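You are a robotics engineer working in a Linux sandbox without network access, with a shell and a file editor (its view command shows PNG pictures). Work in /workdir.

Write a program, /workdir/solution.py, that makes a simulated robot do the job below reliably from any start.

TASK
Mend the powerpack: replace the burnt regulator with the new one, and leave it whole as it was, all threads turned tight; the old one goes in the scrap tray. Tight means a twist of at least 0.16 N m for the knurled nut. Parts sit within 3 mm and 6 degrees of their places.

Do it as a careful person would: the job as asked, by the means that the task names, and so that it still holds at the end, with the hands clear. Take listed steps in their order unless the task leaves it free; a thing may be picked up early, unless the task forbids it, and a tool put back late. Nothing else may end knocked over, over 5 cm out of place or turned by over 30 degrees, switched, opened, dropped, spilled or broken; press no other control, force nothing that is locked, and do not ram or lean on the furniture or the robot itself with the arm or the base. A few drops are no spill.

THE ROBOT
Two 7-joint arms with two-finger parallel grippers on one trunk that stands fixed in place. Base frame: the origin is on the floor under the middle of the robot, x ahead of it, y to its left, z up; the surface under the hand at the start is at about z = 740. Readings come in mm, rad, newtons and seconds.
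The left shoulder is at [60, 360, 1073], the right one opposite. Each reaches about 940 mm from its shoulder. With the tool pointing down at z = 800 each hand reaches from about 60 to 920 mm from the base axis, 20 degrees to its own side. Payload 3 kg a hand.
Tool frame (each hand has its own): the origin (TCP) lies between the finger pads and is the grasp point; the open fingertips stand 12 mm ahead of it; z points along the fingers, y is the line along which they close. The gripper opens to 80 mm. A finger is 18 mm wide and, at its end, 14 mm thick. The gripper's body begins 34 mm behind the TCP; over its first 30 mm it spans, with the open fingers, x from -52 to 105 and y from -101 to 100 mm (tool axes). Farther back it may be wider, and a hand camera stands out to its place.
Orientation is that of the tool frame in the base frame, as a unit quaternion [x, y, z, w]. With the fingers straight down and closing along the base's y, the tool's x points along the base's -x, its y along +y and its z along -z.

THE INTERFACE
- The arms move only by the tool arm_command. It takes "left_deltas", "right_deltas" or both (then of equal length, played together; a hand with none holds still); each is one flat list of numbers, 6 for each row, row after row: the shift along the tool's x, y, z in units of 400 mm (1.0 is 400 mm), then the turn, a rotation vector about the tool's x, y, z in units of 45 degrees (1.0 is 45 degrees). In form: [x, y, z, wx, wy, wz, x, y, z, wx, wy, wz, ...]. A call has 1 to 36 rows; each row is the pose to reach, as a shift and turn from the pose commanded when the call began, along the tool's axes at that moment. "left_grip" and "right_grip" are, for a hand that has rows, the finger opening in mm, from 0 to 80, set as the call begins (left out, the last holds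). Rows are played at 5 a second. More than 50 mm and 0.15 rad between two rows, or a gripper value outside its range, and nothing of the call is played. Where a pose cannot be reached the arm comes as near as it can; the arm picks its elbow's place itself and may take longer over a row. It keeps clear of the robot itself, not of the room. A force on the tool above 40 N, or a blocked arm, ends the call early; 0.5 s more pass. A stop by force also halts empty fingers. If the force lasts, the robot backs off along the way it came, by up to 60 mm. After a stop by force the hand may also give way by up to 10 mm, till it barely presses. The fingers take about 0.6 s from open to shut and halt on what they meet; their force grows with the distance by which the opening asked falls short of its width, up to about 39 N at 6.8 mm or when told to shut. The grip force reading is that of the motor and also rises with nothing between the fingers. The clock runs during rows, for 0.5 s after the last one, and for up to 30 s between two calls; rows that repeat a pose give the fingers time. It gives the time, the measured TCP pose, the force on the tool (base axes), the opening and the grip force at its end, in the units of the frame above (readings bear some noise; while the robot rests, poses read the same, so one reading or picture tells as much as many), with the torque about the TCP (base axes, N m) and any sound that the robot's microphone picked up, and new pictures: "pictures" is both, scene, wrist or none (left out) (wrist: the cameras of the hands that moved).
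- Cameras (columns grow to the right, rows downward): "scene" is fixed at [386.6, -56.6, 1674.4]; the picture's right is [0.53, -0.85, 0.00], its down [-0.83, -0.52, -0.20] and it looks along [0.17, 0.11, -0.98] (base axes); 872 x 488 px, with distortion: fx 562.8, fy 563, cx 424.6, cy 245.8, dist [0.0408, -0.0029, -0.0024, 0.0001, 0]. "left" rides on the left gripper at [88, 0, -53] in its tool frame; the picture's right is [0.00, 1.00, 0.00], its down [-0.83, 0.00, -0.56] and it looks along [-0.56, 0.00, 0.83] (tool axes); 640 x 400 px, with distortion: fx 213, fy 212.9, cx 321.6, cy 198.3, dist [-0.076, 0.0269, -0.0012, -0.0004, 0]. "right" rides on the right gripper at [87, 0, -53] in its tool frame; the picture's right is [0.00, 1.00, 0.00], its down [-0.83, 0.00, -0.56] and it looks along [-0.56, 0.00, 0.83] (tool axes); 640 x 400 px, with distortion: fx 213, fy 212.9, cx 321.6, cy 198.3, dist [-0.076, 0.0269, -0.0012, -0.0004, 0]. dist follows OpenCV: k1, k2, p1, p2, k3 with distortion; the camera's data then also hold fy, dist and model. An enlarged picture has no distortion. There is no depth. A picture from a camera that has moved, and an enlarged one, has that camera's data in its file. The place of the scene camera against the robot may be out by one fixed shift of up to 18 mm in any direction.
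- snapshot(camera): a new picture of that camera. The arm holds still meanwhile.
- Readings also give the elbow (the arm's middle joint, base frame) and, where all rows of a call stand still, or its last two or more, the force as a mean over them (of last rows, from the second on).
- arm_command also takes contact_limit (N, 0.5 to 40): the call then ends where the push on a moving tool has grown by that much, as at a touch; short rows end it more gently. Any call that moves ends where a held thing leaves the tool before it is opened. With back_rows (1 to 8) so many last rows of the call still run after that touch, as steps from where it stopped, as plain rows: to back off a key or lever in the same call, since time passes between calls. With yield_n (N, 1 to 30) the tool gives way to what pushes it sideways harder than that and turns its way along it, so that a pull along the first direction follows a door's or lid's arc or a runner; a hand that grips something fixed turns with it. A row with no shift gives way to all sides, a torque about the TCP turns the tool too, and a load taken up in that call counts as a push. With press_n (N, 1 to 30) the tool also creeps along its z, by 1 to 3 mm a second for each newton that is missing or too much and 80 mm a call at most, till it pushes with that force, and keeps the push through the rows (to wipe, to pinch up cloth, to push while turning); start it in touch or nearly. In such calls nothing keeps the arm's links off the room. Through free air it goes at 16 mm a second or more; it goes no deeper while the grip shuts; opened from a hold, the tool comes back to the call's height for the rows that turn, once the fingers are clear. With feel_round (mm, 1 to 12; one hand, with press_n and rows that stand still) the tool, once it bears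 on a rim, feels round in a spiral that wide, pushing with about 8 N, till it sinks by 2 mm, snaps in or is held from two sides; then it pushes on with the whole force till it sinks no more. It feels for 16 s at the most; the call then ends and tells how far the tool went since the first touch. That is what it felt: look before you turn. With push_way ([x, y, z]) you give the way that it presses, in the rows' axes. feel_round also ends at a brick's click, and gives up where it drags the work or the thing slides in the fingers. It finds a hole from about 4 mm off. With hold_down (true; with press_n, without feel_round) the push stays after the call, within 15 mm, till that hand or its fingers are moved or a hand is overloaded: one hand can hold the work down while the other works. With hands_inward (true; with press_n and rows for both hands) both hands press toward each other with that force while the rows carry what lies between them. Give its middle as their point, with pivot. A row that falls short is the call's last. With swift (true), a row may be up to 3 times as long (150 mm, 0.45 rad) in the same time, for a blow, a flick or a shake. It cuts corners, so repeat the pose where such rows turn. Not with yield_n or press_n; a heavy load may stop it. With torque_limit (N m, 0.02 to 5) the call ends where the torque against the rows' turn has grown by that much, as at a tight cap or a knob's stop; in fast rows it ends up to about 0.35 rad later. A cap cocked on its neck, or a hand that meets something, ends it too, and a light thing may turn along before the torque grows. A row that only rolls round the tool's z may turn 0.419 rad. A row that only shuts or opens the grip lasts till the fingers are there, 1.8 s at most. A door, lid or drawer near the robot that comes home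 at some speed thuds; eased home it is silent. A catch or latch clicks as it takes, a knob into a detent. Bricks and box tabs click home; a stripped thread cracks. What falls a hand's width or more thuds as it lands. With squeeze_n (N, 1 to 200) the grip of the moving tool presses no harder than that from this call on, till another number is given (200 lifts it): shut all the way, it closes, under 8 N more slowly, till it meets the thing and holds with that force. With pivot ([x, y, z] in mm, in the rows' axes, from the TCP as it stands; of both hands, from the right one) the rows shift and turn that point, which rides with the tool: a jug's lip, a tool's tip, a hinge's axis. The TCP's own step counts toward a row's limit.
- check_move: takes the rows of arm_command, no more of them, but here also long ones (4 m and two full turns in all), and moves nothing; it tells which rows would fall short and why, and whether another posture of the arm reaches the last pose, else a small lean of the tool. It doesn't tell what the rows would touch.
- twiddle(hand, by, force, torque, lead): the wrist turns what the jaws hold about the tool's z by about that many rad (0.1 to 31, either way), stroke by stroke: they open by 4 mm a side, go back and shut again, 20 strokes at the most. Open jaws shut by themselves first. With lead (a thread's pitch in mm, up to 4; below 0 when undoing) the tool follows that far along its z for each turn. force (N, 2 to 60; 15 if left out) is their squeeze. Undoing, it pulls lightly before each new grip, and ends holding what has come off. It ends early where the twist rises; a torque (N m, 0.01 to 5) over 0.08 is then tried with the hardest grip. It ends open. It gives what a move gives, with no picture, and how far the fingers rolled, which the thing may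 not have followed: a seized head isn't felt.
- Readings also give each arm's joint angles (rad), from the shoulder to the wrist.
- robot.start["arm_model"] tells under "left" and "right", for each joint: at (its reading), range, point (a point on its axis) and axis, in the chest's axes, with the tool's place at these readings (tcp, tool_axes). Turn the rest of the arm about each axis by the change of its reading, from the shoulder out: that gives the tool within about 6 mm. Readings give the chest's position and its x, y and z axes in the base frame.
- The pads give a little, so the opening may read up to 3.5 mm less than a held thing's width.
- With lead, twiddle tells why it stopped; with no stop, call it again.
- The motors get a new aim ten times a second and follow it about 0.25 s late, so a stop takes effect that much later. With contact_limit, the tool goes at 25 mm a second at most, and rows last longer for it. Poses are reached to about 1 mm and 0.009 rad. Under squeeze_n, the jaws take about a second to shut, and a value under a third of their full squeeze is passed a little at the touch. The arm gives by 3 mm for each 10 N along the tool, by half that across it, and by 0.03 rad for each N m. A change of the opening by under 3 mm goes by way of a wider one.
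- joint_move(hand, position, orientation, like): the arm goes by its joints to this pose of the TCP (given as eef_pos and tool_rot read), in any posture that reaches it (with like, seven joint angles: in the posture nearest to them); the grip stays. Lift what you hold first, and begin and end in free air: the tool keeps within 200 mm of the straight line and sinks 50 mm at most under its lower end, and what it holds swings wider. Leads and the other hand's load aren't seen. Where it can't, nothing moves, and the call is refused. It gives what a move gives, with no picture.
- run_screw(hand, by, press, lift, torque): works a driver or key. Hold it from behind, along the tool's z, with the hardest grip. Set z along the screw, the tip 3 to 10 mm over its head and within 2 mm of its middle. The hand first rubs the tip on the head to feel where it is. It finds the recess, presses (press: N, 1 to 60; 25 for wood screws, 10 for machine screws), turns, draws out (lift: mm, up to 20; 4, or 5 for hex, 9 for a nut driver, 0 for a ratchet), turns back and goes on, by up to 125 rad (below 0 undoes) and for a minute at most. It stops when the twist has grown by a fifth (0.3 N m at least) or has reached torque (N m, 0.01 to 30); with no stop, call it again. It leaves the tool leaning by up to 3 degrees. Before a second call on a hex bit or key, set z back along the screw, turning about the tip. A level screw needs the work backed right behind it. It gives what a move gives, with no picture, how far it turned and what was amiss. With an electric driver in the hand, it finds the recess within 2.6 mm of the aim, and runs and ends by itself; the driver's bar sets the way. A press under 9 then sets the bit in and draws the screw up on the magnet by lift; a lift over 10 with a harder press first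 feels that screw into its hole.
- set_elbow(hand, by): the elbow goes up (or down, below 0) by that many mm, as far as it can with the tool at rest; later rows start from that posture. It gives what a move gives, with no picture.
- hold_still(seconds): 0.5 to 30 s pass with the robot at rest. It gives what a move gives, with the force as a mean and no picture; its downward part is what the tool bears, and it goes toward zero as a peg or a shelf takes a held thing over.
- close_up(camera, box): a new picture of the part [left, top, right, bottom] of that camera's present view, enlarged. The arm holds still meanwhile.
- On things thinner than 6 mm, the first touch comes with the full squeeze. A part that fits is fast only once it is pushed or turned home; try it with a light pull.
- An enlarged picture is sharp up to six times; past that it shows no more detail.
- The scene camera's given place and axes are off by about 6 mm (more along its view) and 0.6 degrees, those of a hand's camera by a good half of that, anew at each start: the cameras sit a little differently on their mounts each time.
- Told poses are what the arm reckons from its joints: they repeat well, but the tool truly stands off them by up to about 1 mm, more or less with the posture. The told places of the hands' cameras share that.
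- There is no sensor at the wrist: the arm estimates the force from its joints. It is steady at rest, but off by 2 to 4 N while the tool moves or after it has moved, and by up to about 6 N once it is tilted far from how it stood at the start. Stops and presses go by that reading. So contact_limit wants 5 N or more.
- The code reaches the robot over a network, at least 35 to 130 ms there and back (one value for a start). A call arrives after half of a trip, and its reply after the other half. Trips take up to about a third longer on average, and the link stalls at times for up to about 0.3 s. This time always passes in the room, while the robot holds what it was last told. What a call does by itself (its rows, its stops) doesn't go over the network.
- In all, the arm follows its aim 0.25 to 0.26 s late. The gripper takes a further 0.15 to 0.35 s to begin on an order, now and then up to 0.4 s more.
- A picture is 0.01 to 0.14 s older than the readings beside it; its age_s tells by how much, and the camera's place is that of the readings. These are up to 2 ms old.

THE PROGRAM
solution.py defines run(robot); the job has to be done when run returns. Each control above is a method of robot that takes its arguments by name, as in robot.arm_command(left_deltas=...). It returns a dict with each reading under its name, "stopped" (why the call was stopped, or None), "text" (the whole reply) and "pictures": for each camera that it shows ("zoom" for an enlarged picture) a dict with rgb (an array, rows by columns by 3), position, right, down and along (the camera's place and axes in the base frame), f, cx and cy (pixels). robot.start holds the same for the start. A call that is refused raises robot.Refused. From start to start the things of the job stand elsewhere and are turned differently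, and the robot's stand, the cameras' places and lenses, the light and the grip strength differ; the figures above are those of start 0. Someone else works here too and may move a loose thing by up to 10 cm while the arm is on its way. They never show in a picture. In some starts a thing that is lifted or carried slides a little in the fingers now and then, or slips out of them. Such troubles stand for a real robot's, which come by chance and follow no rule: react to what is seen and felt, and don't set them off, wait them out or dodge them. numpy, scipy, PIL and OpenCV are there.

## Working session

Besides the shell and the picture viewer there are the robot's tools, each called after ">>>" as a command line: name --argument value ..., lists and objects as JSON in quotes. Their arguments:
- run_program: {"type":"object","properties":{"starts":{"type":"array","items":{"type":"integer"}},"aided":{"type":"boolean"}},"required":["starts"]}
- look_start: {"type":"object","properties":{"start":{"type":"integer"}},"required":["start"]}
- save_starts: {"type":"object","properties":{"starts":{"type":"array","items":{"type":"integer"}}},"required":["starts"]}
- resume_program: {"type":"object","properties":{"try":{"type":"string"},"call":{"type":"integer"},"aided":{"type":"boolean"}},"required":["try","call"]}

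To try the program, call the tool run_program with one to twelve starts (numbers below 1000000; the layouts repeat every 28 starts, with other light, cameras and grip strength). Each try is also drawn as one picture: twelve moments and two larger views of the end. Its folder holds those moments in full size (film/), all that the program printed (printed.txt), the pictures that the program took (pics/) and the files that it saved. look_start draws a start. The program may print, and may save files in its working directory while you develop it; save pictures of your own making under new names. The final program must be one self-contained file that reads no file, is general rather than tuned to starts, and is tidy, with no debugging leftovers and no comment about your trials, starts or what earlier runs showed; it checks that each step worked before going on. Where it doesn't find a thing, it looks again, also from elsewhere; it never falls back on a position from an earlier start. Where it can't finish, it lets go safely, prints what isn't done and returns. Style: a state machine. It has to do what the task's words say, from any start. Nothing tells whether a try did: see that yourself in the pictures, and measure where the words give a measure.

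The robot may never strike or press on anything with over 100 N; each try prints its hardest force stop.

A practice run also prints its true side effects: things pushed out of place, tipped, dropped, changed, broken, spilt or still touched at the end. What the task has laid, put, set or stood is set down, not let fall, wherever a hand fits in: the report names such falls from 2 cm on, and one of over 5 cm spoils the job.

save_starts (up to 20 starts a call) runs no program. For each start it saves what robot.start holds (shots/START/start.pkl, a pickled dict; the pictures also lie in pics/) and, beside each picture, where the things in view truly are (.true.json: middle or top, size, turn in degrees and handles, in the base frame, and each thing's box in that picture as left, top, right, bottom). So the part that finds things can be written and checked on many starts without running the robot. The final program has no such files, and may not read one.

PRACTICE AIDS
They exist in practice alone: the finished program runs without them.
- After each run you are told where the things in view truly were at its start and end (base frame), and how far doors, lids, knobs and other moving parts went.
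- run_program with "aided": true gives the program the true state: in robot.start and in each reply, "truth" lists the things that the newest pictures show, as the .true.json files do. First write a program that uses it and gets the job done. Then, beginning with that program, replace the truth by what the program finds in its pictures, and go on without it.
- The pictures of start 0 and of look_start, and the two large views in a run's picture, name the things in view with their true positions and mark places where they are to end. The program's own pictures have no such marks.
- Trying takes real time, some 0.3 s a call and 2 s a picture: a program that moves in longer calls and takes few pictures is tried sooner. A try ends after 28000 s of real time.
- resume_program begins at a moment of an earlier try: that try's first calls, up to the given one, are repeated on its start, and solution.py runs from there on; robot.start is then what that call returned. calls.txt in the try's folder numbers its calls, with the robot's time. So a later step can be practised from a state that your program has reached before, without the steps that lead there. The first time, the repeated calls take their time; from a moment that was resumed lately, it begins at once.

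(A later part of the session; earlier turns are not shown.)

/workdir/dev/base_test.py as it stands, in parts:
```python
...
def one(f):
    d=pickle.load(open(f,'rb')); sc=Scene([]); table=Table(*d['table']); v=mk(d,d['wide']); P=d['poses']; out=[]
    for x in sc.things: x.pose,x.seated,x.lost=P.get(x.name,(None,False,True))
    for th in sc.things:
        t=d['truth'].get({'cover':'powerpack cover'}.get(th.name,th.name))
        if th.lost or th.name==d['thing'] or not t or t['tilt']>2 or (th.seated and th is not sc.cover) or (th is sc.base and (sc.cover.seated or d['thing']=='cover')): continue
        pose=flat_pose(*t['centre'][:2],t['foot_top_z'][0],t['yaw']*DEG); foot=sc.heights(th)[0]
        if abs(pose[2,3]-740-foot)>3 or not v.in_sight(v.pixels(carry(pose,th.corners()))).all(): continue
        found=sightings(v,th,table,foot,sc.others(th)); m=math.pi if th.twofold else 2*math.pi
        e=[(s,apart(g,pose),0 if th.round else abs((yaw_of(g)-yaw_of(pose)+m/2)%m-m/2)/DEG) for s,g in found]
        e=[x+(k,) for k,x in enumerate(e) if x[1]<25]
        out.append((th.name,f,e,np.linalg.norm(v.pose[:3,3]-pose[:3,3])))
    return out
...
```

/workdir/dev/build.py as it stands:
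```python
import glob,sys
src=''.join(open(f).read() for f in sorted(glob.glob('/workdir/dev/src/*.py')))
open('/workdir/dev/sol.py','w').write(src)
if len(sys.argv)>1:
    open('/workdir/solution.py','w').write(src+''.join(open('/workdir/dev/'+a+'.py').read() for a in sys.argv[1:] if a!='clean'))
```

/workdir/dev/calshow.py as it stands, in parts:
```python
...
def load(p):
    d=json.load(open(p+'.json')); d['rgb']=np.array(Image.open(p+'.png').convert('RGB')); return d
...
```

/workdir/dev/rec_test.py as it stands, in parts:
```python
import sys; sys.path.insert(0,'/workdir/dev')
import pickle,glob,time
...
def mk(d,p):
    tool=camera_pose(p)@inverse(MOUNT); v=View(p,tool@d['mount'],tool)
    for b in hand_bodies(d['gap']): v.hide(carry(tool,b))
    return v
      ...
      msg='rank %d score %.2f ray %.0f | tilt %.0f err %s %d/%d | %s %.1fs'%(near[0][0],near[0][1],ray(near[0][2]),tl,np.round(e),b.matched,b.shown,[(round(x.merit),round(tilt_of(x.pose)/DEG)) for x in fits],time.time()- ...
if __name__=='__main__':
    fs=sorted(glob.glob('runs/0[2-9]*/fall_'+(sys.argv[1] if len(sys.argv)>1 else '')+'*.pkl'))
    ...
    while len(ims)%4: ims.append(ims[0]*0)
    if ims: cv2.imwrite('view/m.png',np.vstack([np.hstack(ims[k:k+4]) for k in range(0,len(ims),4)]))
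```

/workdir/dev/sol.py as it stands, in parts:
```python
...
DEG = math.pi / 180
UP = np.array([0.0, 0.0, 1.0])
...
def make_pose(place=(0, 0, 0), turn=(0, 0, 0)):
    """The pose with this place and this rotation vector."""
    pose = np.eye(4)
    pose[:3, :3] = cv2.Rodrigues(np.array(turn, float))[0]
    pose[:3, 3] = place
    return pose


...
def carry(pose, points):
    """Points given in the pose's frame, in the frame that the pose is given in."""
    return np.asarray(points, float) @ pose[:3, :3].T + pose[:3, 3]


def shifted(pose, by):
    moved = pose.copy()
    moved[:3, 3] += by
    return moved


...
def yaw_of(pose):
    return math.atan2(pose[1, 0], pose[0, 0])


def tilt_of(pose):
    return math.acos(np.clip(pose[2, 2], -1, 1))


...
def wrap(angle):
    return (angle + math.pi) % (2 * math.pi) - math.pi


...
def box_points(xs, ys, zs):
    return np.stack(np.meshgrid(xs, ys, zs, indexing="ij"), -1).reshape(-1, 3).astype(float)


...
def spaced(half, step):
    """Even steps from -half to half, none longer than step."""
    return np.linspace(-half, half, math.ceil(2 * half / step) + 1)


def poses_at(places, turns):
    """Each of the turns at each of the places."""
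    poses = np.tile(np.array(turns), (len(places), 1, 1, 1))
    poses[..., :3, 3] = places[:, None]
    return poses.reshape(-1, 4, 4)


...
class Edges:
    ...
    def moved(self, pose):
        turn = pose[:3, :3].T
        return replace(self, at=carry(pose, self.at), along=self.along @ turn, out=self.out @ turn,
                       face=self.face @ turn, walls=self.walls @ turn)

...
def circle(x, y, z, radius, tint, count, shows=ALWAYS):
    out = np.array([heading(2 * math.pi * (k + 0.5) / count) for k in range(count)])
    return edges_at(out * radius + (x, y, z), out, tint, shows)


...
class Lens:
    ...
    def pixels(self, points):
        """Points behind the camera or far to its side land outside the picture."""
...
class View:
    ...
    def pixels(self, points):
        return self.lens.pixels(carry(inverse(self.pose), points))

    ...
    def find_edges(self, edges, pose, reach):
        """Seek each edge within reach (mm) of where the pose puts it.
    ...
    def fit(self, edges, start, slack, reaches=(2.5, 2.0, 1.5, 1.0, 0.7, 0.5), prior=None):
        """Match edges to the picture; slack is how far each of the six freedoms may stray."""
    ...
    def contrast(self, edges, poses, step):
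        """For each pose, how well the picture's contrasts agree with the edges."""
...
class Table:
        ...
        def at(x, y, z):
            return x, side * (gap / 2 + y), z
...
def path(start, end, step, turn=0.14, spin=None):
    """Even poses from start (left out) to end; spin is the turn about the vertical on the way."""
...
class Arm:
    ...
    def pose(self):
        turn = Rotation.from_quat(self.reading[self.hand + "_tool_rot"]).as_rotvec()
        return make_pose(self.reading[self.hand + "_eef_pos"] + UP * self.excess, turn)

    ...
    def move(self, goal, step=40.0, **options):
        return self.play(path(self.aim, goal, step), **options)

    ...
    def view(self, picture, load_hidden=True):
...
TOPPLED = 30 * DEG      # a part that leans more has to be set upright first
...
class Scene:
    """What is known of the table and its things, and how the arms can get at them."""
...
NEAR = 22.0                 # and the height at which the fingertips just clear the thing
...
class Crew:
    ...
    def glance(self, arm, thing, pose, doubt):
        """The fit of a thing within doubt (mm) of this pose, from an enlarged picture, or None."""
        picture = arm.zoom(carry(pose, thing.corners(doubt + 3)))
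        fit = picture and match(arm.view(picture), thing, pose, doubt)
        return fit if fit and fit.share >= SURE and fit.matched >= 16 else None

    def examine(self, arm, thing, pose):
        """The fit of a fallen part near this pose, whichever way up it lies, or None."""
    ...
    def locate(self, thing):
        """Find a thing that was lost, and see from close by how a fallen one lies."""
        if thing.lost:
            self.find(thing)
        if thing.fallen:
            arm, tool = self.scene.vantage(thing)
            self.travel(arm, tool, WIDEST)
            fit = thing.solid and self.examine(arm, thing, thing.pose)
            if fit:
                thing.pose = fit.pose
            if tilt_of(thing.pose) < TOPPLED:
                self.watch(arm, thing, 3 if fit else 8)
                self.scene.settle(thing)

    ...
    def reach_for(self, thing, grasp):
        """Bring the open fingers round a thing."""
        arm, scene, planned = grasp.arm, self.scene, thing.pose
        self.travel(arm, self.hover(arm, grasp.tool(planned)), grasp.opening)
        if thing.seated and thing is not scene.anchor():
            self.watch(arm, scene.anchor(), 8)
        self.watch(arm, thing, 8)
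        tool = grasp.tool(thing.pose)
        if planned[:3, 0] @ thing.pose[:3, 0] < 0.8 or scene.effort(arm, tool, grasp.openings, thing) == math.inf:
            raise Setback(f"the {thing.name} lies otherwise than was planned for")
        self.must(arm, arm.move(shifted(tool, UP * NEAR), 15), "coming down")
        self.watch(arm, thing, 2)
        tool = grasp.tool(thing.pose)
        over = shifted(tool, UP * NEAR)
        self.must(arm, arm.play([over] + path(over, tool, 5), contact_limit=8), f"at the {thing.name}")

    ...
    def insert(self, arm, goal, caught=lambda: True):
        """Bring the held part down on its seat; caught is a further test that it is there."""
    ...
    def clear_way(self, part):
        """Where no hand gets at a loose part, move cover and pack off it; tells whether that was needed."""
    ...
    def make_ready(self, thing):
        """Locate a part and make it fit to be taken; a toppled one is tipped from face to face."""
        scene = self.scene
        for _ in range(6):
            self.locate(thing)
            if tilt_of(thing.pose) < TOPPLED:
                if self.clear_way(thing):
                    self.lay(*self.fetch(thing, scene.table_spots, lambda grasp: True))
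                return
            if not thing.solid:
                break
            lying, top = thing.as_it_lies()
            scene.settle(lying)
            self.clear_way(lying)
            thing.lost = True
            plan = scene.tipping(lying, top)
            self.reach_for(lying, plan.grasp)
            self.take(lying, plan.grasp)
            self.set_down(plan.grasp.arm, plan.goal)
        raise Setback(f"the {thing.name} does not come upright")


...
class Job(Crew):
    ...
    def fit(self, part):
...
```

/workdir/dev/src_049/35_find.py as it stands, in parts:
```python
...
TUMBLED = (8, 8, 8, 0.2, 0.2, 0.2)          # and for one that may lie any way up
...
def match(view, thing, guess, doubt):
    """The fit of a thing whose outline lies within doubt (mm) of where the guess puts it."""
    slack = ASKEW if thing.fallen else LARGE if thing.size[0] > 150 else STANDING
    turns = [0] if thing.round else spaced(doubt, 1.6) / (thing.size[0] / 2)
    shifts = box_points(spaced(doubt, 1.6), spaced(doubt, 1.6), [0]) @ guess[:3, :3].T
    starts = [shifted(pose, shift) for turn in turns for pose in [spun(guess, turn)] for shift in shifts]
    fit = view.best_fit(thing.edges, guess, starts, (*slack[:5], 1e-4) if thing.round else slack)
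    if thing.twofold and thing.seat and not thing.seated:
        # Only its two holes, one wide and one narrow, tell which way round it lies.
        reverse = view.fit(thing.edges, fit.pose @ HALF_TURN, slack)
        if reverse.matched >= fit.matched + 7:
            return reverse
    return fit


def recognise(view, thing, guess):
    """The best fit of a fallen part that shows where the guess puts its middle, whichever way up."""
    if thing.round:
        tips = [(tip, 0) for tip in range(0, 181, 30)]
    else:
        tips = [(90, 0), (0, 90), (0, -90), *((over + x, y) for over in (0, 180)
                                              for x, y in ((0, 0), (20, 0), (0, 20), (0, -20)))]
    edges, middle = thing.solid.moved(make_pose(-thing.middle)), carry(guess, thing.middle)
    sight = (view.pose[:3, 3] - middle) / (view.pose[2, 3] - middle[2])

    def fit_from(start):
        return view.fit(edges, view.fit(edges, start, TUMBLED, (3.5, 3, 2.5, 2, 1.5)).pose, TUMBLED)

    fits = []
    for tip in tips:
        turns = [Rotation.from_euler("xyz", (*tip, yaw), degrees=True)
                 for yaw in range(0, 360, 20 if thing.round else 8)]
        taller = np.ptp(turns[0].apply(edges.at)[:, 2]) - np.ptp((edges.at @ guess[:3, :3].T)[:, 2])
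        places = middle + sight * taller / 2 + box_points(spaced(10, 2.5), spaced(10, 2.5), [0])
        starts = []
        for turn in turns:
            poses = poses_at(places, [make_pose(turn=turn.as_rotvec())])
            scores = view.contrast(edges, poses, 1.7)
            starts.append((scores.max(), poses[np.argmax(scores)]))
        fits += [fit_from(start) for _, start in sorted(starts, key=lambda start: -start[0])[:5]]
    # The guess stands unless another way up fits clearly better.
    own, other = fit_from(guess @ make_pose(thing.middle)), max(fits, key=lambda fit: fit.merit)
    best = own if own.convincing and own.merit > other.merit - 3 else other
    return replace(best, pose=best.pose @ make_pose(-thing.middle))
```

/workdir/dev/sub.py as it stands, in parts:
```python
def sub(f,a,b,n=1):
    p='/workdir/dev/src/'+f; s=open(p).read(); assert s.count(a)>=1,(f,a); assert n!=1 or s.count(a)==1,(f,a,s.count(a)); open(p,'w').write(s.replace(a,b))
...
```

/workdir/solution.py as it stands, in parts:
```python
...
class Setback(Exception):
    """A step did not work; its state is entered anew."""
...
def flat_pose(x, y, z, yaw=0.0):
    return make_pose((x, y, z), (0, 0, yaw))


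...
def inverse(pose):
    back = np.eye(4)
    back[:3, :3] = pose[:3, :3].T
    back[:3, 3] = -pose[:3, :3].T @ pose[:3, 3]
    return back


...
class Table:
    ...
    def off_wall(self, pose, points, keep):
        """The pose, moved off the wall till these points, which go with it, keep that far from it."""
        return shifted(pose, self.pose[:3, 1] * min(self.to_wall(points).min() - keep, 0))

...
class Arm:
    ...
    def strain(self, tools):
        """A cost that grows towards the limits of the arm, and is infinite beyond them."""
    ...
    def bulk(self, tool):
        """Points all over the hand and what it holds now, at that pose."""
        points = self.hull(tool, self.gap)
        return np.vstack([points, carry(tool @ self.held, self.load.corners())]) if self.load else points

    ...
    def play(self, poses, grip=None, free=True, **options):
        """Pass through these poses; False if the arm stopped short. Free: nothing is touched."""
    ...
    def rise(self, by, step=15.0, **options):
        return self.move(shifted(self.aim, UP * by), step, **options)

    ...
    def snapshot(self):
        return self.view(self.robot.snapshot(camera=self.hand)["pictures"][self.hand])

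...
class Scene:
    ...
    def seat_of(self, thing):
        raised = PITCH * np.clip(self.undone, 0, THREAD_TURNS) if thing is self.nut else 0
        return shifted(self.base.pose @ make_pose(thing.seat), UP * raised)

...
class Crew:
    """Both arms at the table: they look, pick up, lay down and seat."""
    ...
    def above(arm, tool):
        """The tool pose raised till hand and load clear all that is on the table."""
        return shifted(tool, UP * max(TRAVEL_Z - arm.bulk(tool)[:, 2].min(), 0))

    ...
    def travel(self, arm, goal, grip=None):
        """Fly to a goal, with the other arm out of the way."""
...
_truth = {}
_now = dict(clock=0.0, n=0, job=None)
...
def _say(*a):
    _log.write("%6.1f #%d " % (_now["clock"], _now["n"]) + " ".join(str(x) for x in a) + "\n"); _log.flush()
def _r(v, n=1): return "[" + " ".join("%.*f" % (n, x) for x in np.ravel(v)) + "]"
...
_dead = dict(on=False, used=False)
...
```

```bash
cd /workdir && cat dev/rec_test.py | head -30; cat > dev/tilt_test.py <<'E'
import sys; sys.path.insert(0,'/workdir/dev')
from rec_test import *
def ex(f):
    d=pickle.load(open(f,'rb')); sc=Scene([]); th=sc.cover
    if d['thing']!='cover': return None
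    th.fallen=True; th.seated=False
    t=d['truth']['powerpack cover']; c=np.array(t['centre']); v=mk(d,d['pic']); t0=time.time()
    g=d['pose']; off=np.linalg.norm(carry(g,th.middle)[:2]-c[:2]); dy=wrap(yaw_of(g)-t['yaw']*DEG)/DEG
    if off>40 or abs(dy)>40:
        if int(f[-7:-4])%7: return None
    b=match(v,th,g,d['doubt'])
    img=d['pic']['rgb'][...,::-1].copy(); sh,n,_,fo,good=v.find_edges(th.edges,b.pose,0.5); good=good>.025
    for a,gd in zip(v.pixels(carry(b.pose,th.edges.at[sh])),good): cv2.circle(img,tuple(a.round().astype(int)),3,(0,255,0) if gd else (0,0,255),-1)
    cv2.putText(img,f[-7:-4],(4,24),0,0.8,(0,255,255),2)
    return dict(f=f,off=off,dy=dy,doubt=d['doubt'],z=g[2,3]-740,err=np.linalg.norm(carry(b.pose,th.middle)-c),tilt=tilt_of(b.pose)/DEG,true=t['tilt'],share=b.share,shown=b.shown,merit=b.merit,img=cv2.resize(img,(400,250)),t=time.time()-t0)
if __name__=='__main__':
    R=[r for r in Pool(2).map(ex,sorted(glob.glob(sys.argv[1]))[:int(sys.argv[2])]) if r]
    for r in R: print(r['f'][-7:-4],'guess off %.0f yaw %.0f z %.0f doubt %d | err %.1f tilt %.1f/%d share %.2f/%d merit %.0f %.1fs'%tuple(r[k] for k in('off','dy','z','doubt','err','tilt','true','share','shown','merit','t')))
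    ims=[r['img'] for r in R if r['off']<40][:12]
    while len(ims)%4: ims.append(ims[0]*0)
    cv2.imwrite('view/m.png',np.vstack([np.hstack(ims[k:k+4]) for k in range(0,len(ims),4)]))
E
python3 - <<'E'
import sys; sys.path.insert(0,'/workdir/dev')
from sub import *
sub('35_find.py','''    if thing.twofold and thing.seat and not thing.seated:
''','''    if thing.fallen and not thing.solid and not fit.convincing:
        return max(fit, match_leaning(view, thing, guess), key=lambda fit: fit.merit)
    if thing.twofold and thing.seat and not thing.seated:
''')
sub('35_find.py','''def recognise(view''','''def match_leaning(view, thing, guess):
    """The best fit of a large part that has fallen near the guess and leans on something."""
    edges, top = thing.edges.moved(make_pose(-UP * thing.size[2])), carry(guess, UP * thing.size[2])
    sight = (view.pose[:3, 3] - top) / (view.pose[2, 3] - top[2])
    places = top + box_points(spaced(12, 2.5), spaced(12, 2.5), [0])
    starts = []
    for x, y, yaw, by in product(range(-24, 25, 12), range(-24, 25, 8), range(-12, 13, 4), (0, 12, 24)):
        turn = Rotation.from_euler("xyz", (x, y, yaw_of(guess) / DEG + yaw), degrees=True).as_rotvec()
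        poses = poses_at(places + sight * by, [make_pose(turn=turn)])
        scores = view.contrast(edges, poses, 1.3)
        starts.append((scores.max(), poses[np.argmax(scores)]))
    best = max((view.fit(edges, view.fit(edges, start, TUMBLED, (3.5, 3, 2.5, 2, 1.5)).pose, TUMBLED) for _, start in sorted(starts, key=lambda start: -start[0])[:12]), key=lambda fit: fit.merit)
    return replace(best, pose=best.pose @ make_pose(-UP * thing.size[2]))


def recognise(view''')
E
python3 dev/build.py; time python3 dev/tilt_test.py 'runs/052_start1/gl_*.pkl' 60
```

```text
import sys; sys.path.insert(0,'/workdir/dev')
import pickle,glob,time
from multiprocessing import Pool
from sol import *
cv2.setNumThreads(1)
def mk(d,p):
    tool=camera_pose(p)@inverse(MOUNT); v=View(p,tool@d['mount'],tool)
    for b in hand_bodies(d['gap']): v.hide(carry(tool,b))
    return v
def one(f):
    d=pickle.load(open(f,'rb')); sc=Scene([]); th={t.name:t for t in sc.things}[d['thing']]
    if th.solid is None: return None
    t=d['truth'][th.name]; c=np.array(t['centre']); table=Table(*d['table'])
    wide,zoom=mk(d,d['wide']),mk(d,d['pic']); [setattr(x,'pose',d['poses'][x.name][0]) or setattr(x,'lost',d['poses'][x.name][2]) for x in sc.things]; th.seated=False; th.fallen=True; t0=time.time()
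    found=[(s,g) for foot in sc.heights(th) for s,g in sightings(wide,th,table,foot,sc.others(th))]
    found.sort(key=lambda x:-x[0]); cam=wide.pose[:3,3]
    def ray(g):
        u=carry(g,UP*th.size[2]/2)-cam; u/=np.linalg.norm(u); return np.linalg.norm(np.cross(c-cam,u))
    near=[(k,s,g) for k,(s,g) in enumerate(found) if ray(g)<25]
    if not near: return dict(f=f,name=th.name,tilt=t['tilt'],msg='NOSIGHT '+str([(round(s,2),round(ray(g))) for s,g in found])+' inner %.2f'%wide.likeness(th.patches[0].colour,c+box_points(spaced(8,2),spaced(8,2),[0])).mean(),ok=False,dist=np.linalg.norm(c-cam),insight=bool(wide.in_sight(wide.pixels(c))))
    fits=[recognise(zoom,th,g) for k,s,g in near]; b=max(fits,key=lambda x:x.merit)
    e=carry(b.pose,UP*th.size[2]/2)-c; tl=tilt_of(b.pose)/DEG
    ok=abs(tl-t['tilt'])<15 and np.linalg.norm(e)<12 and b.share>=.5
    img=d['pic']['rgb'][...,::-1].copy(); sh,n,_,fo,good=zoom.find_edges(th.solid,b.pose,0.5); good=good>.025
    for a,g in zip(zoom.pixels(carry(b.pose,th.solid.at[sh])),good): cv2.circle(img,tuple(a.round().astype(int)),3,(0,255,0) if g else (0,0,255),-1)
    cv2.putText(img,f[14:-4],(4,24),0,0.8,(0,255,255),2)
    return dict(f=f,name=th.name,tilt=t['tilt'],ok=ok,dist=np.linalg.norm(c-cam),img=cv2.resize(img,(400,250)),insight=True,share=b.share,
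      msg='rank %d score %.2f ray %.0f | tilt %.0f err %s %d/%d | %s %.1fs'%(near[0][0],near[0][1],ray(near[0][2]),tl,np.round(e),b.matched,b.shown,[(round(x.merit),round(tilt_of(x.pose)/DEG)) for x in fits],time.time()-t0))
if __name__=='__main__':
    fs=sorted(glob.glob('runs/0[2-9]*/fall_'+(sys.argv[1] if len(sys.argv)>1 else '')+'*.pkl'))
143 guess off 6 yaw -3 z 23 doubt 12 | err 0.5 tilt 15.3/15 share 1.00/124 merit 74 4.3s
146 guess off 9 yaw -11 z 23 doubt 12 | err 0.6 tilt 15.3/15 share 1.00/139 merit 83 4.2s
147 guess off 23 yaw -11 z 12 doubt 12 | err 0.6 tilt 15.3/15 share 1.00/139 merit 83 3.3s
161 guess off 49 yaw -3 z 12 doubt 12 | err 1.2 tilt 15.3/15 share 1.00/30 merit 18 4.0s
162 guess off 30 yaw -3 z 23 doubt 12 | err 1.1 tilt 15.3/15 share 1.00/30 merit 18 3.5s
167 guess off 17 yaw -18 z 23 doubt 12 | err 9.2 tilt 18.5/15 share 0.50/112 merit 8 5.3s
168 guess off 27 yaw -18 z 12 doubt 12 | err 10.8 tilt 19.0/15 share 0.49/114 merit 8 4.0s
174 guess off 12 yaw -3 z 23 doubt 12 | err 1.2 tilt 15.3/15 share 1.00/141 merit 83 4.6s
175 guess off 27 yaw -3 z 12 doubt 12 | err 1.2 tilt 15.3/15 share 1.00/141 merit 83 3.4s
176 guess off 39 yaw -3 z 0 doubt 12 | err 1.2 tilt 15.3/15 share 1.00/141 merit 83 3.2s
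180 guess off 13 yaw -18 z 23 doubt 12 | err 8.7 tilt 13.2/15 share 0.53/75 merit 8 4.4s
181 guess off 25 yaw -18 z 12 doubt 12 | err 15.4 tilt 10.9/15 share 0.44/90 merit 1 3.1s
182 guess off 22 yaw -26 z 0 doubt 12 | err 15.7 tilt 36.0/15 share 0.28/107 merit -14 3.3s
186 guess off 5 yaw -0 z 21 doubt 8 | err 0.2 tilt 15.3/15 share 0.97/152 merit 86 3.8s
188 guess off 8 yaw 4 z 23 doubt 12 | err 0.1 tilt 15.3/15 share 0.97/152 merit 85 3.8s
189 guess off 21 yaw 4 z 12 doubt 12 | err 0.2 tilt 15.3/15 share 0.96/152 merit 85 4.3s
190 guess off 36 yaw 19 z 0 doubt 12 | err 8.3 tilt 17.3/15 share 0.33/144 merit -10 3.0s
195 guess off 17 yaw -18 z 23 doubt 12 | err 13.8 tilt 40.1/15 share 0.49/122 merit 10 3.6s
196 guess off 27 yaw -18 z 12 doubt 12 | err 15.1 tilt 36.6/15 share 0.46/128 merit 4 3.8s
202 guess off 12 yaw -3 z 23 doubt 12 | err 1.1 tilt 15.3/15 share 1.00/140 merit 83 3.4s
203 guess off 24 yaw -3 z 12 doubt 12 | err 1.2 tilt 15.3/15 share 1.00/140 merit 83 3.7s
204 guess off 39 yaw -3 z 0 doubt 12 | err 1.2 tilt 15.4/15 share 1.00/140 merit 83 3.4s
208 guess off 13 yaw -18 z 23 doubt 12 | err 9.0 tilt 13.2/15 share 0.55/75 merit 9 4.1s
209 guess off 25 yaw -18 z 12 doubt 12 | err 16.8 tilt 11.2/15 share 0.44/88 merit 1 5.1s
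210 guess off 22 yaw -26 z 0 doubt 12 | err 1.8 tilt 5.0/15 share 0.40/73 merit -3 4.8s
219 guess off 9 yaw -11 z 23 doubt 12 | err 0.6 tilt 15.3/15 share 1.00/139 merit 83 3.8s
220 guess off 23 yaw -11 z 12 doubt 12 | err 0.6 tilt 15.3/15 share 1.00/139 merit 83 3.6s
224 guess off 55 yaw -71 z 23 doubt 12 | err 69.1 tilt 23.7/15 share 0.18/123 merit -30 4.7s
231 guess off 25 yaw -63 z 0 doubt 12 | err 47.7 tilt 24.8/15 share 0.21/132 merit -25 3.6s
236 guess off 30 yaw -3 z 23 doubt 12 | err 1.4 tilt 15.3/15 share 1.00/30 merit 18 3.6s
246 guess off 3 yaw -0 z 23 doubt 8 | err 6.1 tilt 15.3/15 share 0.72/137 merit 43 3.6s
248 guess off 3 yaw 1 z 21 doubt 8 | err 0.1 tilt 15.3/15 share 0.99/144 merit 82 3.4s
250 guess off 19 yaw -3 z 23 doubt 12 | err 0.1 tilt 15.3/15 share 0.98/144 merit 81 3.9s
251 guess off 37 yaw -3 z 12 doubt 12 | err 0.1 tilt 15.3/15 share 0.98/144 merit 81 4.4s
252 guess off 70 yaw 27 z 0 doubt 12 | err 14.7 tilt 17.9/15 share 0.19/117 merit -27 3.9s
real	1m16.559s
user	1m55.233s
sys	0m1.397s
```

```bash
cd /workdir && cp dev/src_049/35_find.py dev/src/35_find.py && python3 - <<'E'
import sys; sys.path.insert(0,'/workdir/dev')
from sub import *
s=open('/workdir/dev/src/35_find.py').read()
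i=s.index('def recognise(')
s=s[:i]+'''def loose_fit(view, edges, start):
    return view.fit(edges, view.fit(edges, start, TUMBLED, (3.5, 3, 2.5, 2, 1.5)).pose, TUMBLED)


def likely_fits(view, edges, place, higher, turns, count):
    """Fits from the most promising of these turns, each tried round a place that may lie that much higher."""
    sight = (view.pose[:3, 3] - place) / (view.pose[2, 3] - place[2])
    places = place + sight * higher + box_points(spaced(10, 2.5), spaced(10, 2.5), [0])
    starts = []
    for turn in turns:
        poses = poses_at(places, [make_pose(turn=turn.as_rotvec())])
        scores = view.contrast(edges, poses, 1.7)
        starts.append((scores.max(), poses[np.argmax(scores)]))
    return [loose_fit(view, edges, start) for _, start in sorted(starts, key=lambda start: -start[0])[:count]]


def recognise(view, thing, guess):
    """The best fit of a fallen part that shows where the guess puts its middle, whichever way up."""
    if thing.round:
        tips = [(tip, 0) for tip in range(0, 181, 30)]
    else:
        tips = [(90, 0), (0, 90), (0, -90), *((over + x, y) for over in (0, 180)
                                              for x, y in ((0, 0), (20, 0), (0, 20), (0, -20)))]
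    edges, fits = thing.solid.moved(make_pose(-thing.middle)), []
    for tip in tips:
        turns = [Rotation.from_euler("xyz", (*tip, yaw), degrees=True)
                 for yaw in range(0, 360, 20 if thing.round else 8)]
        taller = np.ptp(turns[0].apply(edges.at)[:, 2]) - np.ptp((edges.at @ guess[:3, :3].T)[:, 2])
        fits += likely_fits(view, edges, carry(guess, thing.middle), taller / 2, turns, 5)
    # The guess stands unless another way up fits clearly better.
    own, other = loose_fit(view, edges, guess @ make_pose(thing.middle)), max(fits, key=lambda fit: fit.merit)
    best = own if own.convincing and own.merit > other.merit - 3 else other
    return replace(best, pose=best.pose @ make_pose(-thing.middle))


def match_leaning(view, thing, guess):
    """The best fit of a broad part that has fallen near the guess and leans on something."""
    top = UP * thing.size[2]
    turns = [Rotation.from_euler("xyz", (x, y, yaw_of(guess) / DEG + yaw), degrees=True)
             for x, y, yaw in product(range(-36, 37, 12), range(-24, 25, 8), range(-20, 21, 5))]
    fits = [fit for higher in (0, 12, 24)
            for fit in likely_fits(view, thing.edges.moved(make_pose(-top)), carry(guess, top), higher, turns, 5)]
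    return match(view, thing, max(fits, key=lambda fit: fit.merit).pose @ make_pose(-top), 8)
'''
open('/workdir/dev/src/35_find.py','w').write(s)
sub('60_crew.py','''        fit = picture and match(arm.view(picture), thing, pose, doubt)
''','''        fit = picture and match(arm.view(picture), thing, pose, doubt)
        if fit and not fit.convincing and thing is self.scene.cover and thing.fallen:
            fit = max(fit, match_leaning(arm.view(picture), thing, pose), key=lambda fit: fit.merit)
''')
sub('60_crew.py','''            if tilt_of(thing.pose) < TOPPLED:
                if self.clear_way(thing):''','''            if tilt_of(thing.pose) < TOPPLED or not thing.solid:
                if self.clear_way(thing):''')
sub('60_crew.py','''            if not thing.solid:
                break
''','')
sub('60_crew.py','''arm.move(shifted(tool, UP * NEAR), 15), "coming down")''','''arm.move(shifted(tool, thing.pose[:3, 2] * NEAR), 15), "coming down")''')
sub('60_crew.py','''        over = shifted(tool, UP * NEAR)
''','''        over = shifted(tool, thing.pose[:3, 2] * NEAR)
''')
E
sed -i 's/b=match(v,th,g,d\[.doubt.\])/b=match(v,th,g,d["doubt"]); b=b if b.convincing else max(b,match_leaning(v,th,g),key=lambda f:f.merit)/' dev/tilt_test.py
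python3 dev/build.py; awk 'length>118' dev/sol.py; time python3 dev/tilt_test.py 'runs/052_start1/gl_*.pkl' 50
```

```text
143 guess off 6 yaw -3 z 23 doubt 12 | err 0.5 tilt 15.3/15 share 1.00/124 merit 74 4.8s
146 guess off 9 yaw -11 z 23 doubt 12 | err 0.6 tilt 15.3/15 share 1.00/139 merit 83 3.9s
147 guess off 23 yaw -11 z 12 doubt 12 | err 0.6 tilt 15.3/15 share 1.00/139 merit 83 3.9s
161 guess off 49 yaw -3 z 12 doubt 12 | err 1.2 tilt 15.3/15 share 1.00/30 merit 18 4.3s
162 guess off 30 yaw -3 z 23 doubt 12 | err 1.2 tilt 15.3/15 share 1.00/30 merit 18 3.7s
167 guess off 17 yaw -18 z 23 doubt 12 | err 9.9 tilt 9.3/15 share 0.50/111 merit 12 4.2s
168 guess off 27 yaw -18 z 12 doubt 12 | err 5.2 tilt 11.0/15 share 0.66/105 merit 27 4.7s
174 guess off 12 yaw -3 z 23 doubt 12 | err 1.2 tilt 15.3/15 share 1.00/141 merit 83 5.1s
175 guess off 27 yaw -3 z 12 doubt 12 | err 1.2 tilt 15.3/15 share 1.00/141 merit 83 4.4s
176 guess off 39 yaw -3 z 0 doubt 12 | err 1.2 tilt 15.3/15 share 1.00/141 merit 83 3.6s
180 guess off 13 yaw -18 z 23 doubt 12 | err 5.1 tilt 11.1/15 share 0.59/69 merit 13 5.4s
181 guess off 25 yaw -18 z 12 doubt 12 | err 10.4 tilt 7.9/15 share 0.36/98 merit -6 4.7s
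182 guess off 22 yaw -26 z 0 doubt 12 | err 14.3 tilt 36.2/15 share 0.40/97 merit -2 3.9s
186 guess off 5 yaw -0 z 21 doubt 8 | err 0.2 tilt 15.3/15 share 0.97/152 merit 86 3.9s
188 guess off 8 yaw 4 z 23 doubt 12 | err 0.1 tilt 15.3/15 share 0.97/152 merit 85 4.0s
189 guess off 21 yaw 4 z 12 doubt 12 | err 0.2 tilt 15.3/15 share 0.96/152 merit 85 4.6s
190 guess off 36 yaw 19 z 0 doubt 12 | err 5.5 tilt 7.2/15 share 0.54/149 merit 20 4.1s
195 guess off 17 yaw -18 z 23 doubt 12 | err 10.1 tilt 9.0/15 share 0.48/110 merit 9 4.3s
196 guess off 27 yaw -18 z 12 doubt 12 | err 11.9 tilt 19.0/15 share 0.50/113 merit 7 4.6s
202 guess off 12 yaw -3 z 23 doubt 12 | err 1.1 tilt 15.3/15 share 1.00/140 merit 83 4.1s
203 guess off 24 yaw -3 z 12 doubt 12 | err 1.2 tilt 15.3/15 share 1.00/140 merit 83 4.0s
204 guess off 39 yaw -3 z 0 doubt 12 | err 1.2 tilt 15.4/15 share 1.00/140 merit 83 4.1s
208 guess off 13 yaw -18 z 23 doubt 12 | err 5.3 tilt 11.1/15 share 0.58/69 merit 12 4.3s
209 guess off 25 yaw -18 z 12 doubt 12 | err 10.1 tilt 8.1/15 share 0.36/96 merit -6 4.8s
210 guess off 22 yaw -26 z 0 doubt 12 | err 13.9 tilt 37.3/15 share 0.40/95 merit -2 5.1s
219 guess off 9 yaw -11 z 23 doubt 12 | err 0.6 tilt 15.3/15 share 1.00/139 merit 83 5.4s
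220 guess off 23 yaw -11 z 12 doubt 12 | err 0.6 tilt 15.3/15 share 1.00/139 merit 83 4.7s
224 guess off 55 yaw -71 z 23 doubt 12 | err 65.8 tilt 27.4/15 share 0.27/135 merit -22 5.4s
231 guess off 25 yaw -63 z 0 doubt 12 | err 51.2 tilt 41.6/15 share 0.19/113 merit -25 4.3s
real	1m8.468s
user	1m58.027s
sys	0m1.433s
```

```bash
cd /workdir && python3 - <<'E'
import sys; sys.path.insert(0,'/workdir/dev')
from sub import *
s=open('/workdir/dev/src/35_find.py').read()
i=s.index('def match_leaning(')
s=s[:i]+'''def match_leaning(view, thing, guess):
    """The best fit of a broad part that has fallen near the guess and leans on something."""
    top = UP * thing.size[2]
    edges = thing.edges.moved(make_pose(-top))
    for heights in ((0, 12, 24), (-12, 0, 12)):
        turns = [Rotation.from_euler("xyz", (x, y, yaw_of(guess) / DEG + yaw), degrees=True)
                 for x, y, yaw in product(range(-36, 37, 12), range(-24, 25, 8), range(-20, 21, 5))]
        fits = [fit for higher in heights for fit in likely_fits(view, edges, carry(guess, top), higher, turns, 5)]
        fit = match(view, thing, max(fits, key=lambda fit: fit.merit).pose @ make_pose(-top), 8)
        if fit.convincing or fit.merit < 0:
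            break
        guess = fit.pose
    return fit
'''
open('/workdir/dev/src/35_find.py','w').write(s)
E
python3 dev/build.py; awk 'length>118' dev/sol.py; time python3 dev/tilt_test.py 'runs/052_start1/gl_1[6-9]*.pkl' 50; ls runs/*/fall_cov*.pkl | wc -l; grep -n "lifting the cover" runs/052_start1/log.txt; grep -n "^140\|^ *140\|141" runs/052_start1/calls.txt | head -4 | cut -c1-200
```

```text
161 guess off 49 yaw -3 z 12 doubt 12 | err 1.2 tilt 15.3/15 share 1.00/30 merit 18 7.0s
162 guess off 30 yaw -3 z 23 doubt 12 | err 1.2 tilt 15.3/15 share 1.00/30 merit 18 5.3s
167 guess off 17 yaw -18 z 23 doubt 12 | err 1.1 tilt 15.3/15 share 1.00/93 merit 56 10.7s
168 guess off 27 yaw -18 z 12 doubt 12 | err 1.1 tilt 15.2/15 share 1.00/92 merit 55 11.4s
174 guess off 12 yaw -3 z 23 doubt 12 | err 1.2 tilt 15.3/15 share 1.00/141 merit 83 8.0s
175 guess off 27 yaw -3 z 12 doubt 12 | err 1.2 tilt 15.3/15 share 1.00/141 merit 83 5.1s
176 guess off 39 yaw -3 z 0 doubt 12 | err 1.2 tilt 15.3/15 share 1.00/141 merit 83 4.1s
180 guess off 13 yaw -18 z 23 doubt 12 | err 0.9 tilt 15.2/15 share 1.00/60 merit 36 8.8s
181 guess off 25 yaw -18 z 12 doubt 12 | err 10.4 tilt 7.9/15 share 0.36/98 merit -6 5.2s
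182 guess off 22 yaw -26 z 0 doubt 12 | err 14.3 tilt 36.2/15 share 0.40/97 merit -2 4.9s
186 guess off 5 yaw -0 z 21 doubt 8 | err 0.2 tilt 15.3/15 share 0.97/152 merit 86 6.2s
188 guess off 8 yaw 4 z 23 doubt 12 | err 0.1 tilt 15.3/15 share 0.97/152 merit 85 4.9s
189 guess off 21 yaw 4 z 12 doubt 12 | err 0.2 tilt 15.3/15 share 0.96/152 merit 85 4.5s
190 guess off 36 yaw 19 z 0 doubt 12 | err 0.2 tilt 15.3/15 share 0.97/144 merit 81 10.3s
195 guess off 17 yaw -18 z 23 doubt 12 | err 1.1 tilt 15.3/15 share 1.00/88 merit 53 8.4s
196 guess off 27 yaw -18 z 12 doubt 12 | err 1.0 tilt 15.2/15 share 1.00/88 merit 53 8.6s
26
150: 194.9 #140 !!!!! SETBACK the left arm stopped lifting the cover: stopped in row 4 (left hand): the held thing left the tool; the commanded pose is now the measured one
101:101 141.4 s arm_command
140:140 194.9 s arm_command
141:141 196.1 s arm_command
real	0m58.246s
user	1m36.140s
sys	0m0.811s
```

```bash
cd /workdir && cat > dev/covdrop.py <<'E'


import random as _random
_cd = dict(left={"LIFT_COVER": 3, "FIT_COVER": 2})
_take = Crew.take
def _take2(self, thing, grasp):
    _take(self, thing, grasp)
    st = _now.get("state")
    if thing is self.scene.cover and not _dead["on"] and _cd["left"].get(st, 0) > 0:
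        _cd["left"][st] -= 1
        arm = grasp.arm
        goal = self.scene.seat_of(thing) @ flat_pose(_random.uniform(-35, 35), _random.uniform(-35, 35), 0, _random.uniform(-15, 15) * DEG)
        tool = self.above(arm, goal @ inverse(arm.held))
        tool = self.scene.table.off_wall(tool, arm.bulk(tool), 15)
        if arm.strain(tool) < math.inf: self.travel(arm, tool)
        arm.rise(-18)
        _say("DROP", thing.name, "foot at", _r((arm.pose @ arm.held)[:3, 3]))
        arm.play([arm.aim] * 4, round(arm.gap + 3.6), False); arm.play([arm.aim] * 3, 0, False)
        arm.snapshot(); t = _truth["powerpack cover"]; _say("FELL", t); print("FELL tilt", t["tilt"], t["centre"], t["foot_top_z"])
        raise Setback("forced drop")
Crew.take = _take2
for _n in ("lift_sink", "scrap_old", "fit_new", "fit_sink", "start_nut", "tighten_nut", "put_back"):
    setattr(Job, _n, (lambda f: lambda self: f(self) if _dead["on"] else None)(getattr(Job, _n)))
_run3 = run
def run(robot):
    _random.seed(str(robot.start["left_eef_pos"]))
    _run3(robot)
E
python3 dev/build.py hook dead covdrop && python3 -c "import ast;ast.parse(open('solution.py').read())"
```

```text
(no output)
```

>>> run_program --starts '[1,3,9,12,25]' --aided true

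```text
start 1: the program ran to its end; ended at 569 s after 400 calls; force stops 0; side effects: none; picture: runs/053_start1/film.png
truly, at the start (base frame, mm): powerpack base middle [638.0, -39.0, 776.0], turned -177.0 degrees; new regulator middle [394.0, 18.0, 748.0], turned -143.0 degrees; powerpack cover middle [638.0, -39.0, 785.0], turned -177.0 degrees; knurled nut middle [652.0, -38.0, 812.0], turned -177.0 degrees; scrap top [503.0, 105.0, 744.0], turned -131.0 degrees; scrap tray middle [503.0, 105.0, 752.0], turned -131.0 degrees
truly, at the end (base frame, mm): powerpack base middle [638.0, -39.0, 776.0], turned -177.0 degrees; new regulator middle [593.0, -41.0, 769.0], turned -177.0 degrees; powerpack cover middle [639.0, -38.0, 785.0], turned -177.0 degrees; knurled nut middle [652.0, -38.0, 812.0], turned -95.0 degrees; burnt regulator middle [501.0, 104.0, 752.0], turned -131.0 degrees; scrap top [503.0, 105.0, 744.0], turned -131.0 degrees
The powerpack is mended.

start 3: the program ran to its end; ended at 417 s after 291 calls; force stops 0; side effects: none; picture: runs/053_start3/film.png
truly, at the start (base frame, mm): powerpack base middle [521.0, -556.0, 776.0], turned -171.0 degrees; new regulator middle [329.0, -490.0, 748.0], turned 130.0 degrees; powerpack cover middle [521.0, -556.0, 785.0], turned -171.0 degrees; knurled nut middle [535.0, -554.0, 812.0], turned -171.0 degrees; scrap top [527.0, -393.0, 744.0], turned -33.0 degrees; scrap tray middle [527.0, -393.0, 752.0], turned -33.0 degrees
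truly, at the end (base frame, mm): powerpack base middle [521.0, -556.0, 776.0], turned -171.0 degrees; new regulator middle [329.0, -490.0, 748.0], turned 130.0 degrees; powerpack cover middle [522.0, -557.0, 785.0], turned -171.0 degrees; knurled nut middle [670.0, -352.0, 747.0], turned 137.0 degrees; scrap top [526.0, -388.0, 744.0], turned -32.0 degrees
FELL tilt 55 [543.0, -499.0, 795.0] [740.0, 850.0]
Setback while trying to lay the cover aside: forced drop.
FELL tilt 19 [465.0, -568.0, 798.0] [740.0, 855.0]
Setback while trying to lay the cover aside: forced drop.
FELL tilt 3 [527.0, -562.0, 794.0] [758.0, 831.0]
Setback while trying to lay the cover aside: forced drop.
FELL tilt 42 [524.0, -517.0, 796.0] [740.0, 851.0]
Setback while trying to seat the cover: forced drop.
FELL tilt 20 [456.0, -572.0, 799.0] [740.0, 859.0]
Setback while trying to seat the cover: forced drop.
The powerpack is mended.

start 9: the program ran to its end; ended at 524 s after 393 calls; force stops 0; side effects: none; picture: runs/053_start9/film.png
truly, at the start (base frame, mm): powerpack base middle [483.0, -459.0, 776.0], turned 139.0 degrees; new regulator middle [402.0, -331.0, 748.0], turned -24.0 degrees; powerpack cover middle [483.0, -459.0, 785.0], turned 139.0 degrees; knurled nut middle [494.0, -469.0, 812.0], turned 139.0 degrees; scrap top [745.0, -420.0, 744.0], turned 180.0 degrees
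truly, at the end (base frame, mm): powerpack base middle [483.0, -460.0, 776.0], turned 139.0 degrees; new regulator middle [402.0, -331.0, 748.0], turned -24.0 degrees; heat sink middle [448.0, -429.0, 788.0], turned 139.0 degrees; powerpack cover middle [610.0, -313.0, 773.0], turned 161.0 degrees; knurled nut middle [609.0, -364.0, 748.0], turned 106.0 degrees; burnt regulator middle [448.0, -429.0, 769.0], turned 139.0 degrees; scrap top [745.0, -420.0, 744.0], turned 180.0 degrees
Setback while trying to lay the cover aside: the right arm stopped lifting the cover: stopped in row 4 (right hand): the held thing left the tool; the commanded pose is now the measured one.
Setback while trying to lay the cover aside: the right arm stopped lifting the cover: stopped in row 4 (right hand): the held thing left the tool; the commanded pose is now the measured one.
FELL tilt 172 [610.0, -313.0, 773.0] [727.0, 818.0]
Setback while trying to lay the cover aside: forced drop.
Setback while trying to lay the cover aside: the cover is nowhere to be seen.
Setback while trying to lay the cover aside: the cover is nowhere to be seen.
Setback while trying to lay the cover aside: the cover is nowhere to be seen.
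Setback while trying to lay the cover aside: the cover is nowhere to be seen.
Setback while trying to lay the cover aside: the cover is nowhere to be seen.
Setback while trying to lay the cover aside: the cover is nowhere to be seen.
Not done: lay the cover aside; lay the heat sink aside; put the burnt regulator in the scrap tray; seat the new regulator; seat the heat sink; seat the cover; start the nut on its thread; turn the nut tight.

start 12: the program ran to its end; ended at 617 s after 413 calls; force stops 0; side effects: none; picture: runs/053_start12/film.png
truly, at the start (base frame, mm): powerpack base middle [703.0, -6.0, 776.0], turned -140.0 degrees; new regulator middle [579.0, 14.0, 748.0], turned -2.0 degrees; powerpack cover middle [703.0, -6.0, 785.0], turned -140.0 degrees; knurled nut middle [714.0, 3.0, 812.0], turned -140.0 degrees; scrap top [824.0, 159.0, 744.0], turned -135.0 degrees; scrap tray middle [824.0, 159.0, 752.0], turned -135.0 degrees
truly, at the end (base frame, mm): powerpack base middle [703.0, -5.0, 776.0], turned -140.0 degrees; new regulator middle [579.0, 14.0, 748.0], turned -2.0 degrees; heat sink middle [668.0, -34.0, 788.0], turned -141.0 degrees; powerpack cover middle [671.0, 164.0, 779.0], turned 157.0 degrees; knurled nut middle [659.0, 128.0, 747.0], turned -49.0 degrees; burnt regulator middle [668.0, -34.0, 769.0], turned -141.0 degrees; scrap top [827.0, 162.0, 744.0], turned -136.0 degrees
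FELL tilt 21 [660.0, -40.0, 800.0] [740.0, 861.0]
Setback while trying to lay the cover aside: forced drop.
FELL tilt 8 [701.0, 4.0, 794.0] [754.0, 834.0]
Setback while trying to lay the cover aside: forced drop.
FELL tilt 20 [674.0, -47.0, 800.0] [740.0, 859.0]
Setback while trying to lay the cover aside: forced drop.
FELL tilt 174 [671.0, 164.0, 779.0] [737.0, 821.0]
Setback while trying to seat the cover: forced drop.
Setback while trying to seat the cover: the cover is nowhere to be seen.
Setback while trying to seat the cover: the knurled nut is nowhere to be seen.
Setback while trying to seat the cover: the cover is nowhere to be seen.
Setback while trying to seat the cover: the cover is nowhere to be seen.
Setback while trying to seat the cover: the cover is nowhere to be seen.
Setback while trying to seat the cover: the cover is nowhere to be seen.
Setback while trying to seat the cover: the cover is nowhere to be seen.
Setback while trying to seat the cover: the cover is nowhere to be seen.
Not done: seat the cover; start the nut on its thread; turn the nut tight.

start 25: the program ran to its end; ended at 694 s after 384 calls; force stops 0; side effects: none; picture: runs/053_start25/film.png
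truly, at the start (base frame, mm): powerpack base middle [663.0, 24.0, 776.0], turned -102.0 degrees; new regulator middle [449.0, -106.0, 748.0], turned -93.0 degrees; powerpack cover middle [663.0, 24.0, 785.0], turned -102.0 degrees; knurled nut middle [666.0, 37.0, 812.0], turned -102.0 degrees; scrap top [753.0, 230.0, 744.0], turned -135.0 degrees; scrap tray middle [753.0, 230.0, 752.0], turned -135.0 degrees
truly, at the end (base frame, mm): powerpack base middle [663.0, 24.0, 776.0], turned -102.0 degrees; new regulator middle [449.0, -106.0, 748.0], turned -93.0 degrees; heat sink middle [653.0, -21.0, 788.0], turned -102.0 degrees; powerpack cover middle [789.0, 14.0, 770.0], turned -136.0 degrees; knurled nut middle [534.0, -145.0, 747.0], turned -141.0 degrees; burnt regulator middle [653.0, -21.0, 769.0], turned -102.0 degrees; scrap top [753.0, 230.0, 744.0], turned -135.0 degrees
FELL tilt 173 [789.0, 14.0, 770.0] [727.0, 813.0]
Setback while trying to lay the cover aside: forced drop.
Setback while trying to lay the cover aside: the cover is nowhere to be seen.
Setback while trying to lay the cover aside: the cover is nowhere to be seen.
Setback while trying to lay the cover aside: the cover is nowhere to be seen.
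Setback while trying to lay the cover aside: the cover is nowhere to be seen.
Setback while trying to lay the cover aside: the cover is nowhere to be seen.
Setback while trying to lay the cover aside: the cover is nowhere to be seen.
Setback while trying to lay the cover aside: the cover is nowhere to be seen.
Setback while trying to lay the cover aside: the cover is nowhere to be seen.
Not done: lay the cover aside; lay the heat sink aside; put the burnt regulator in the scrap tray; seat the new regulator; seat the heat sink; seat the cover; start the nut on its thread; turn the nut tight.
```

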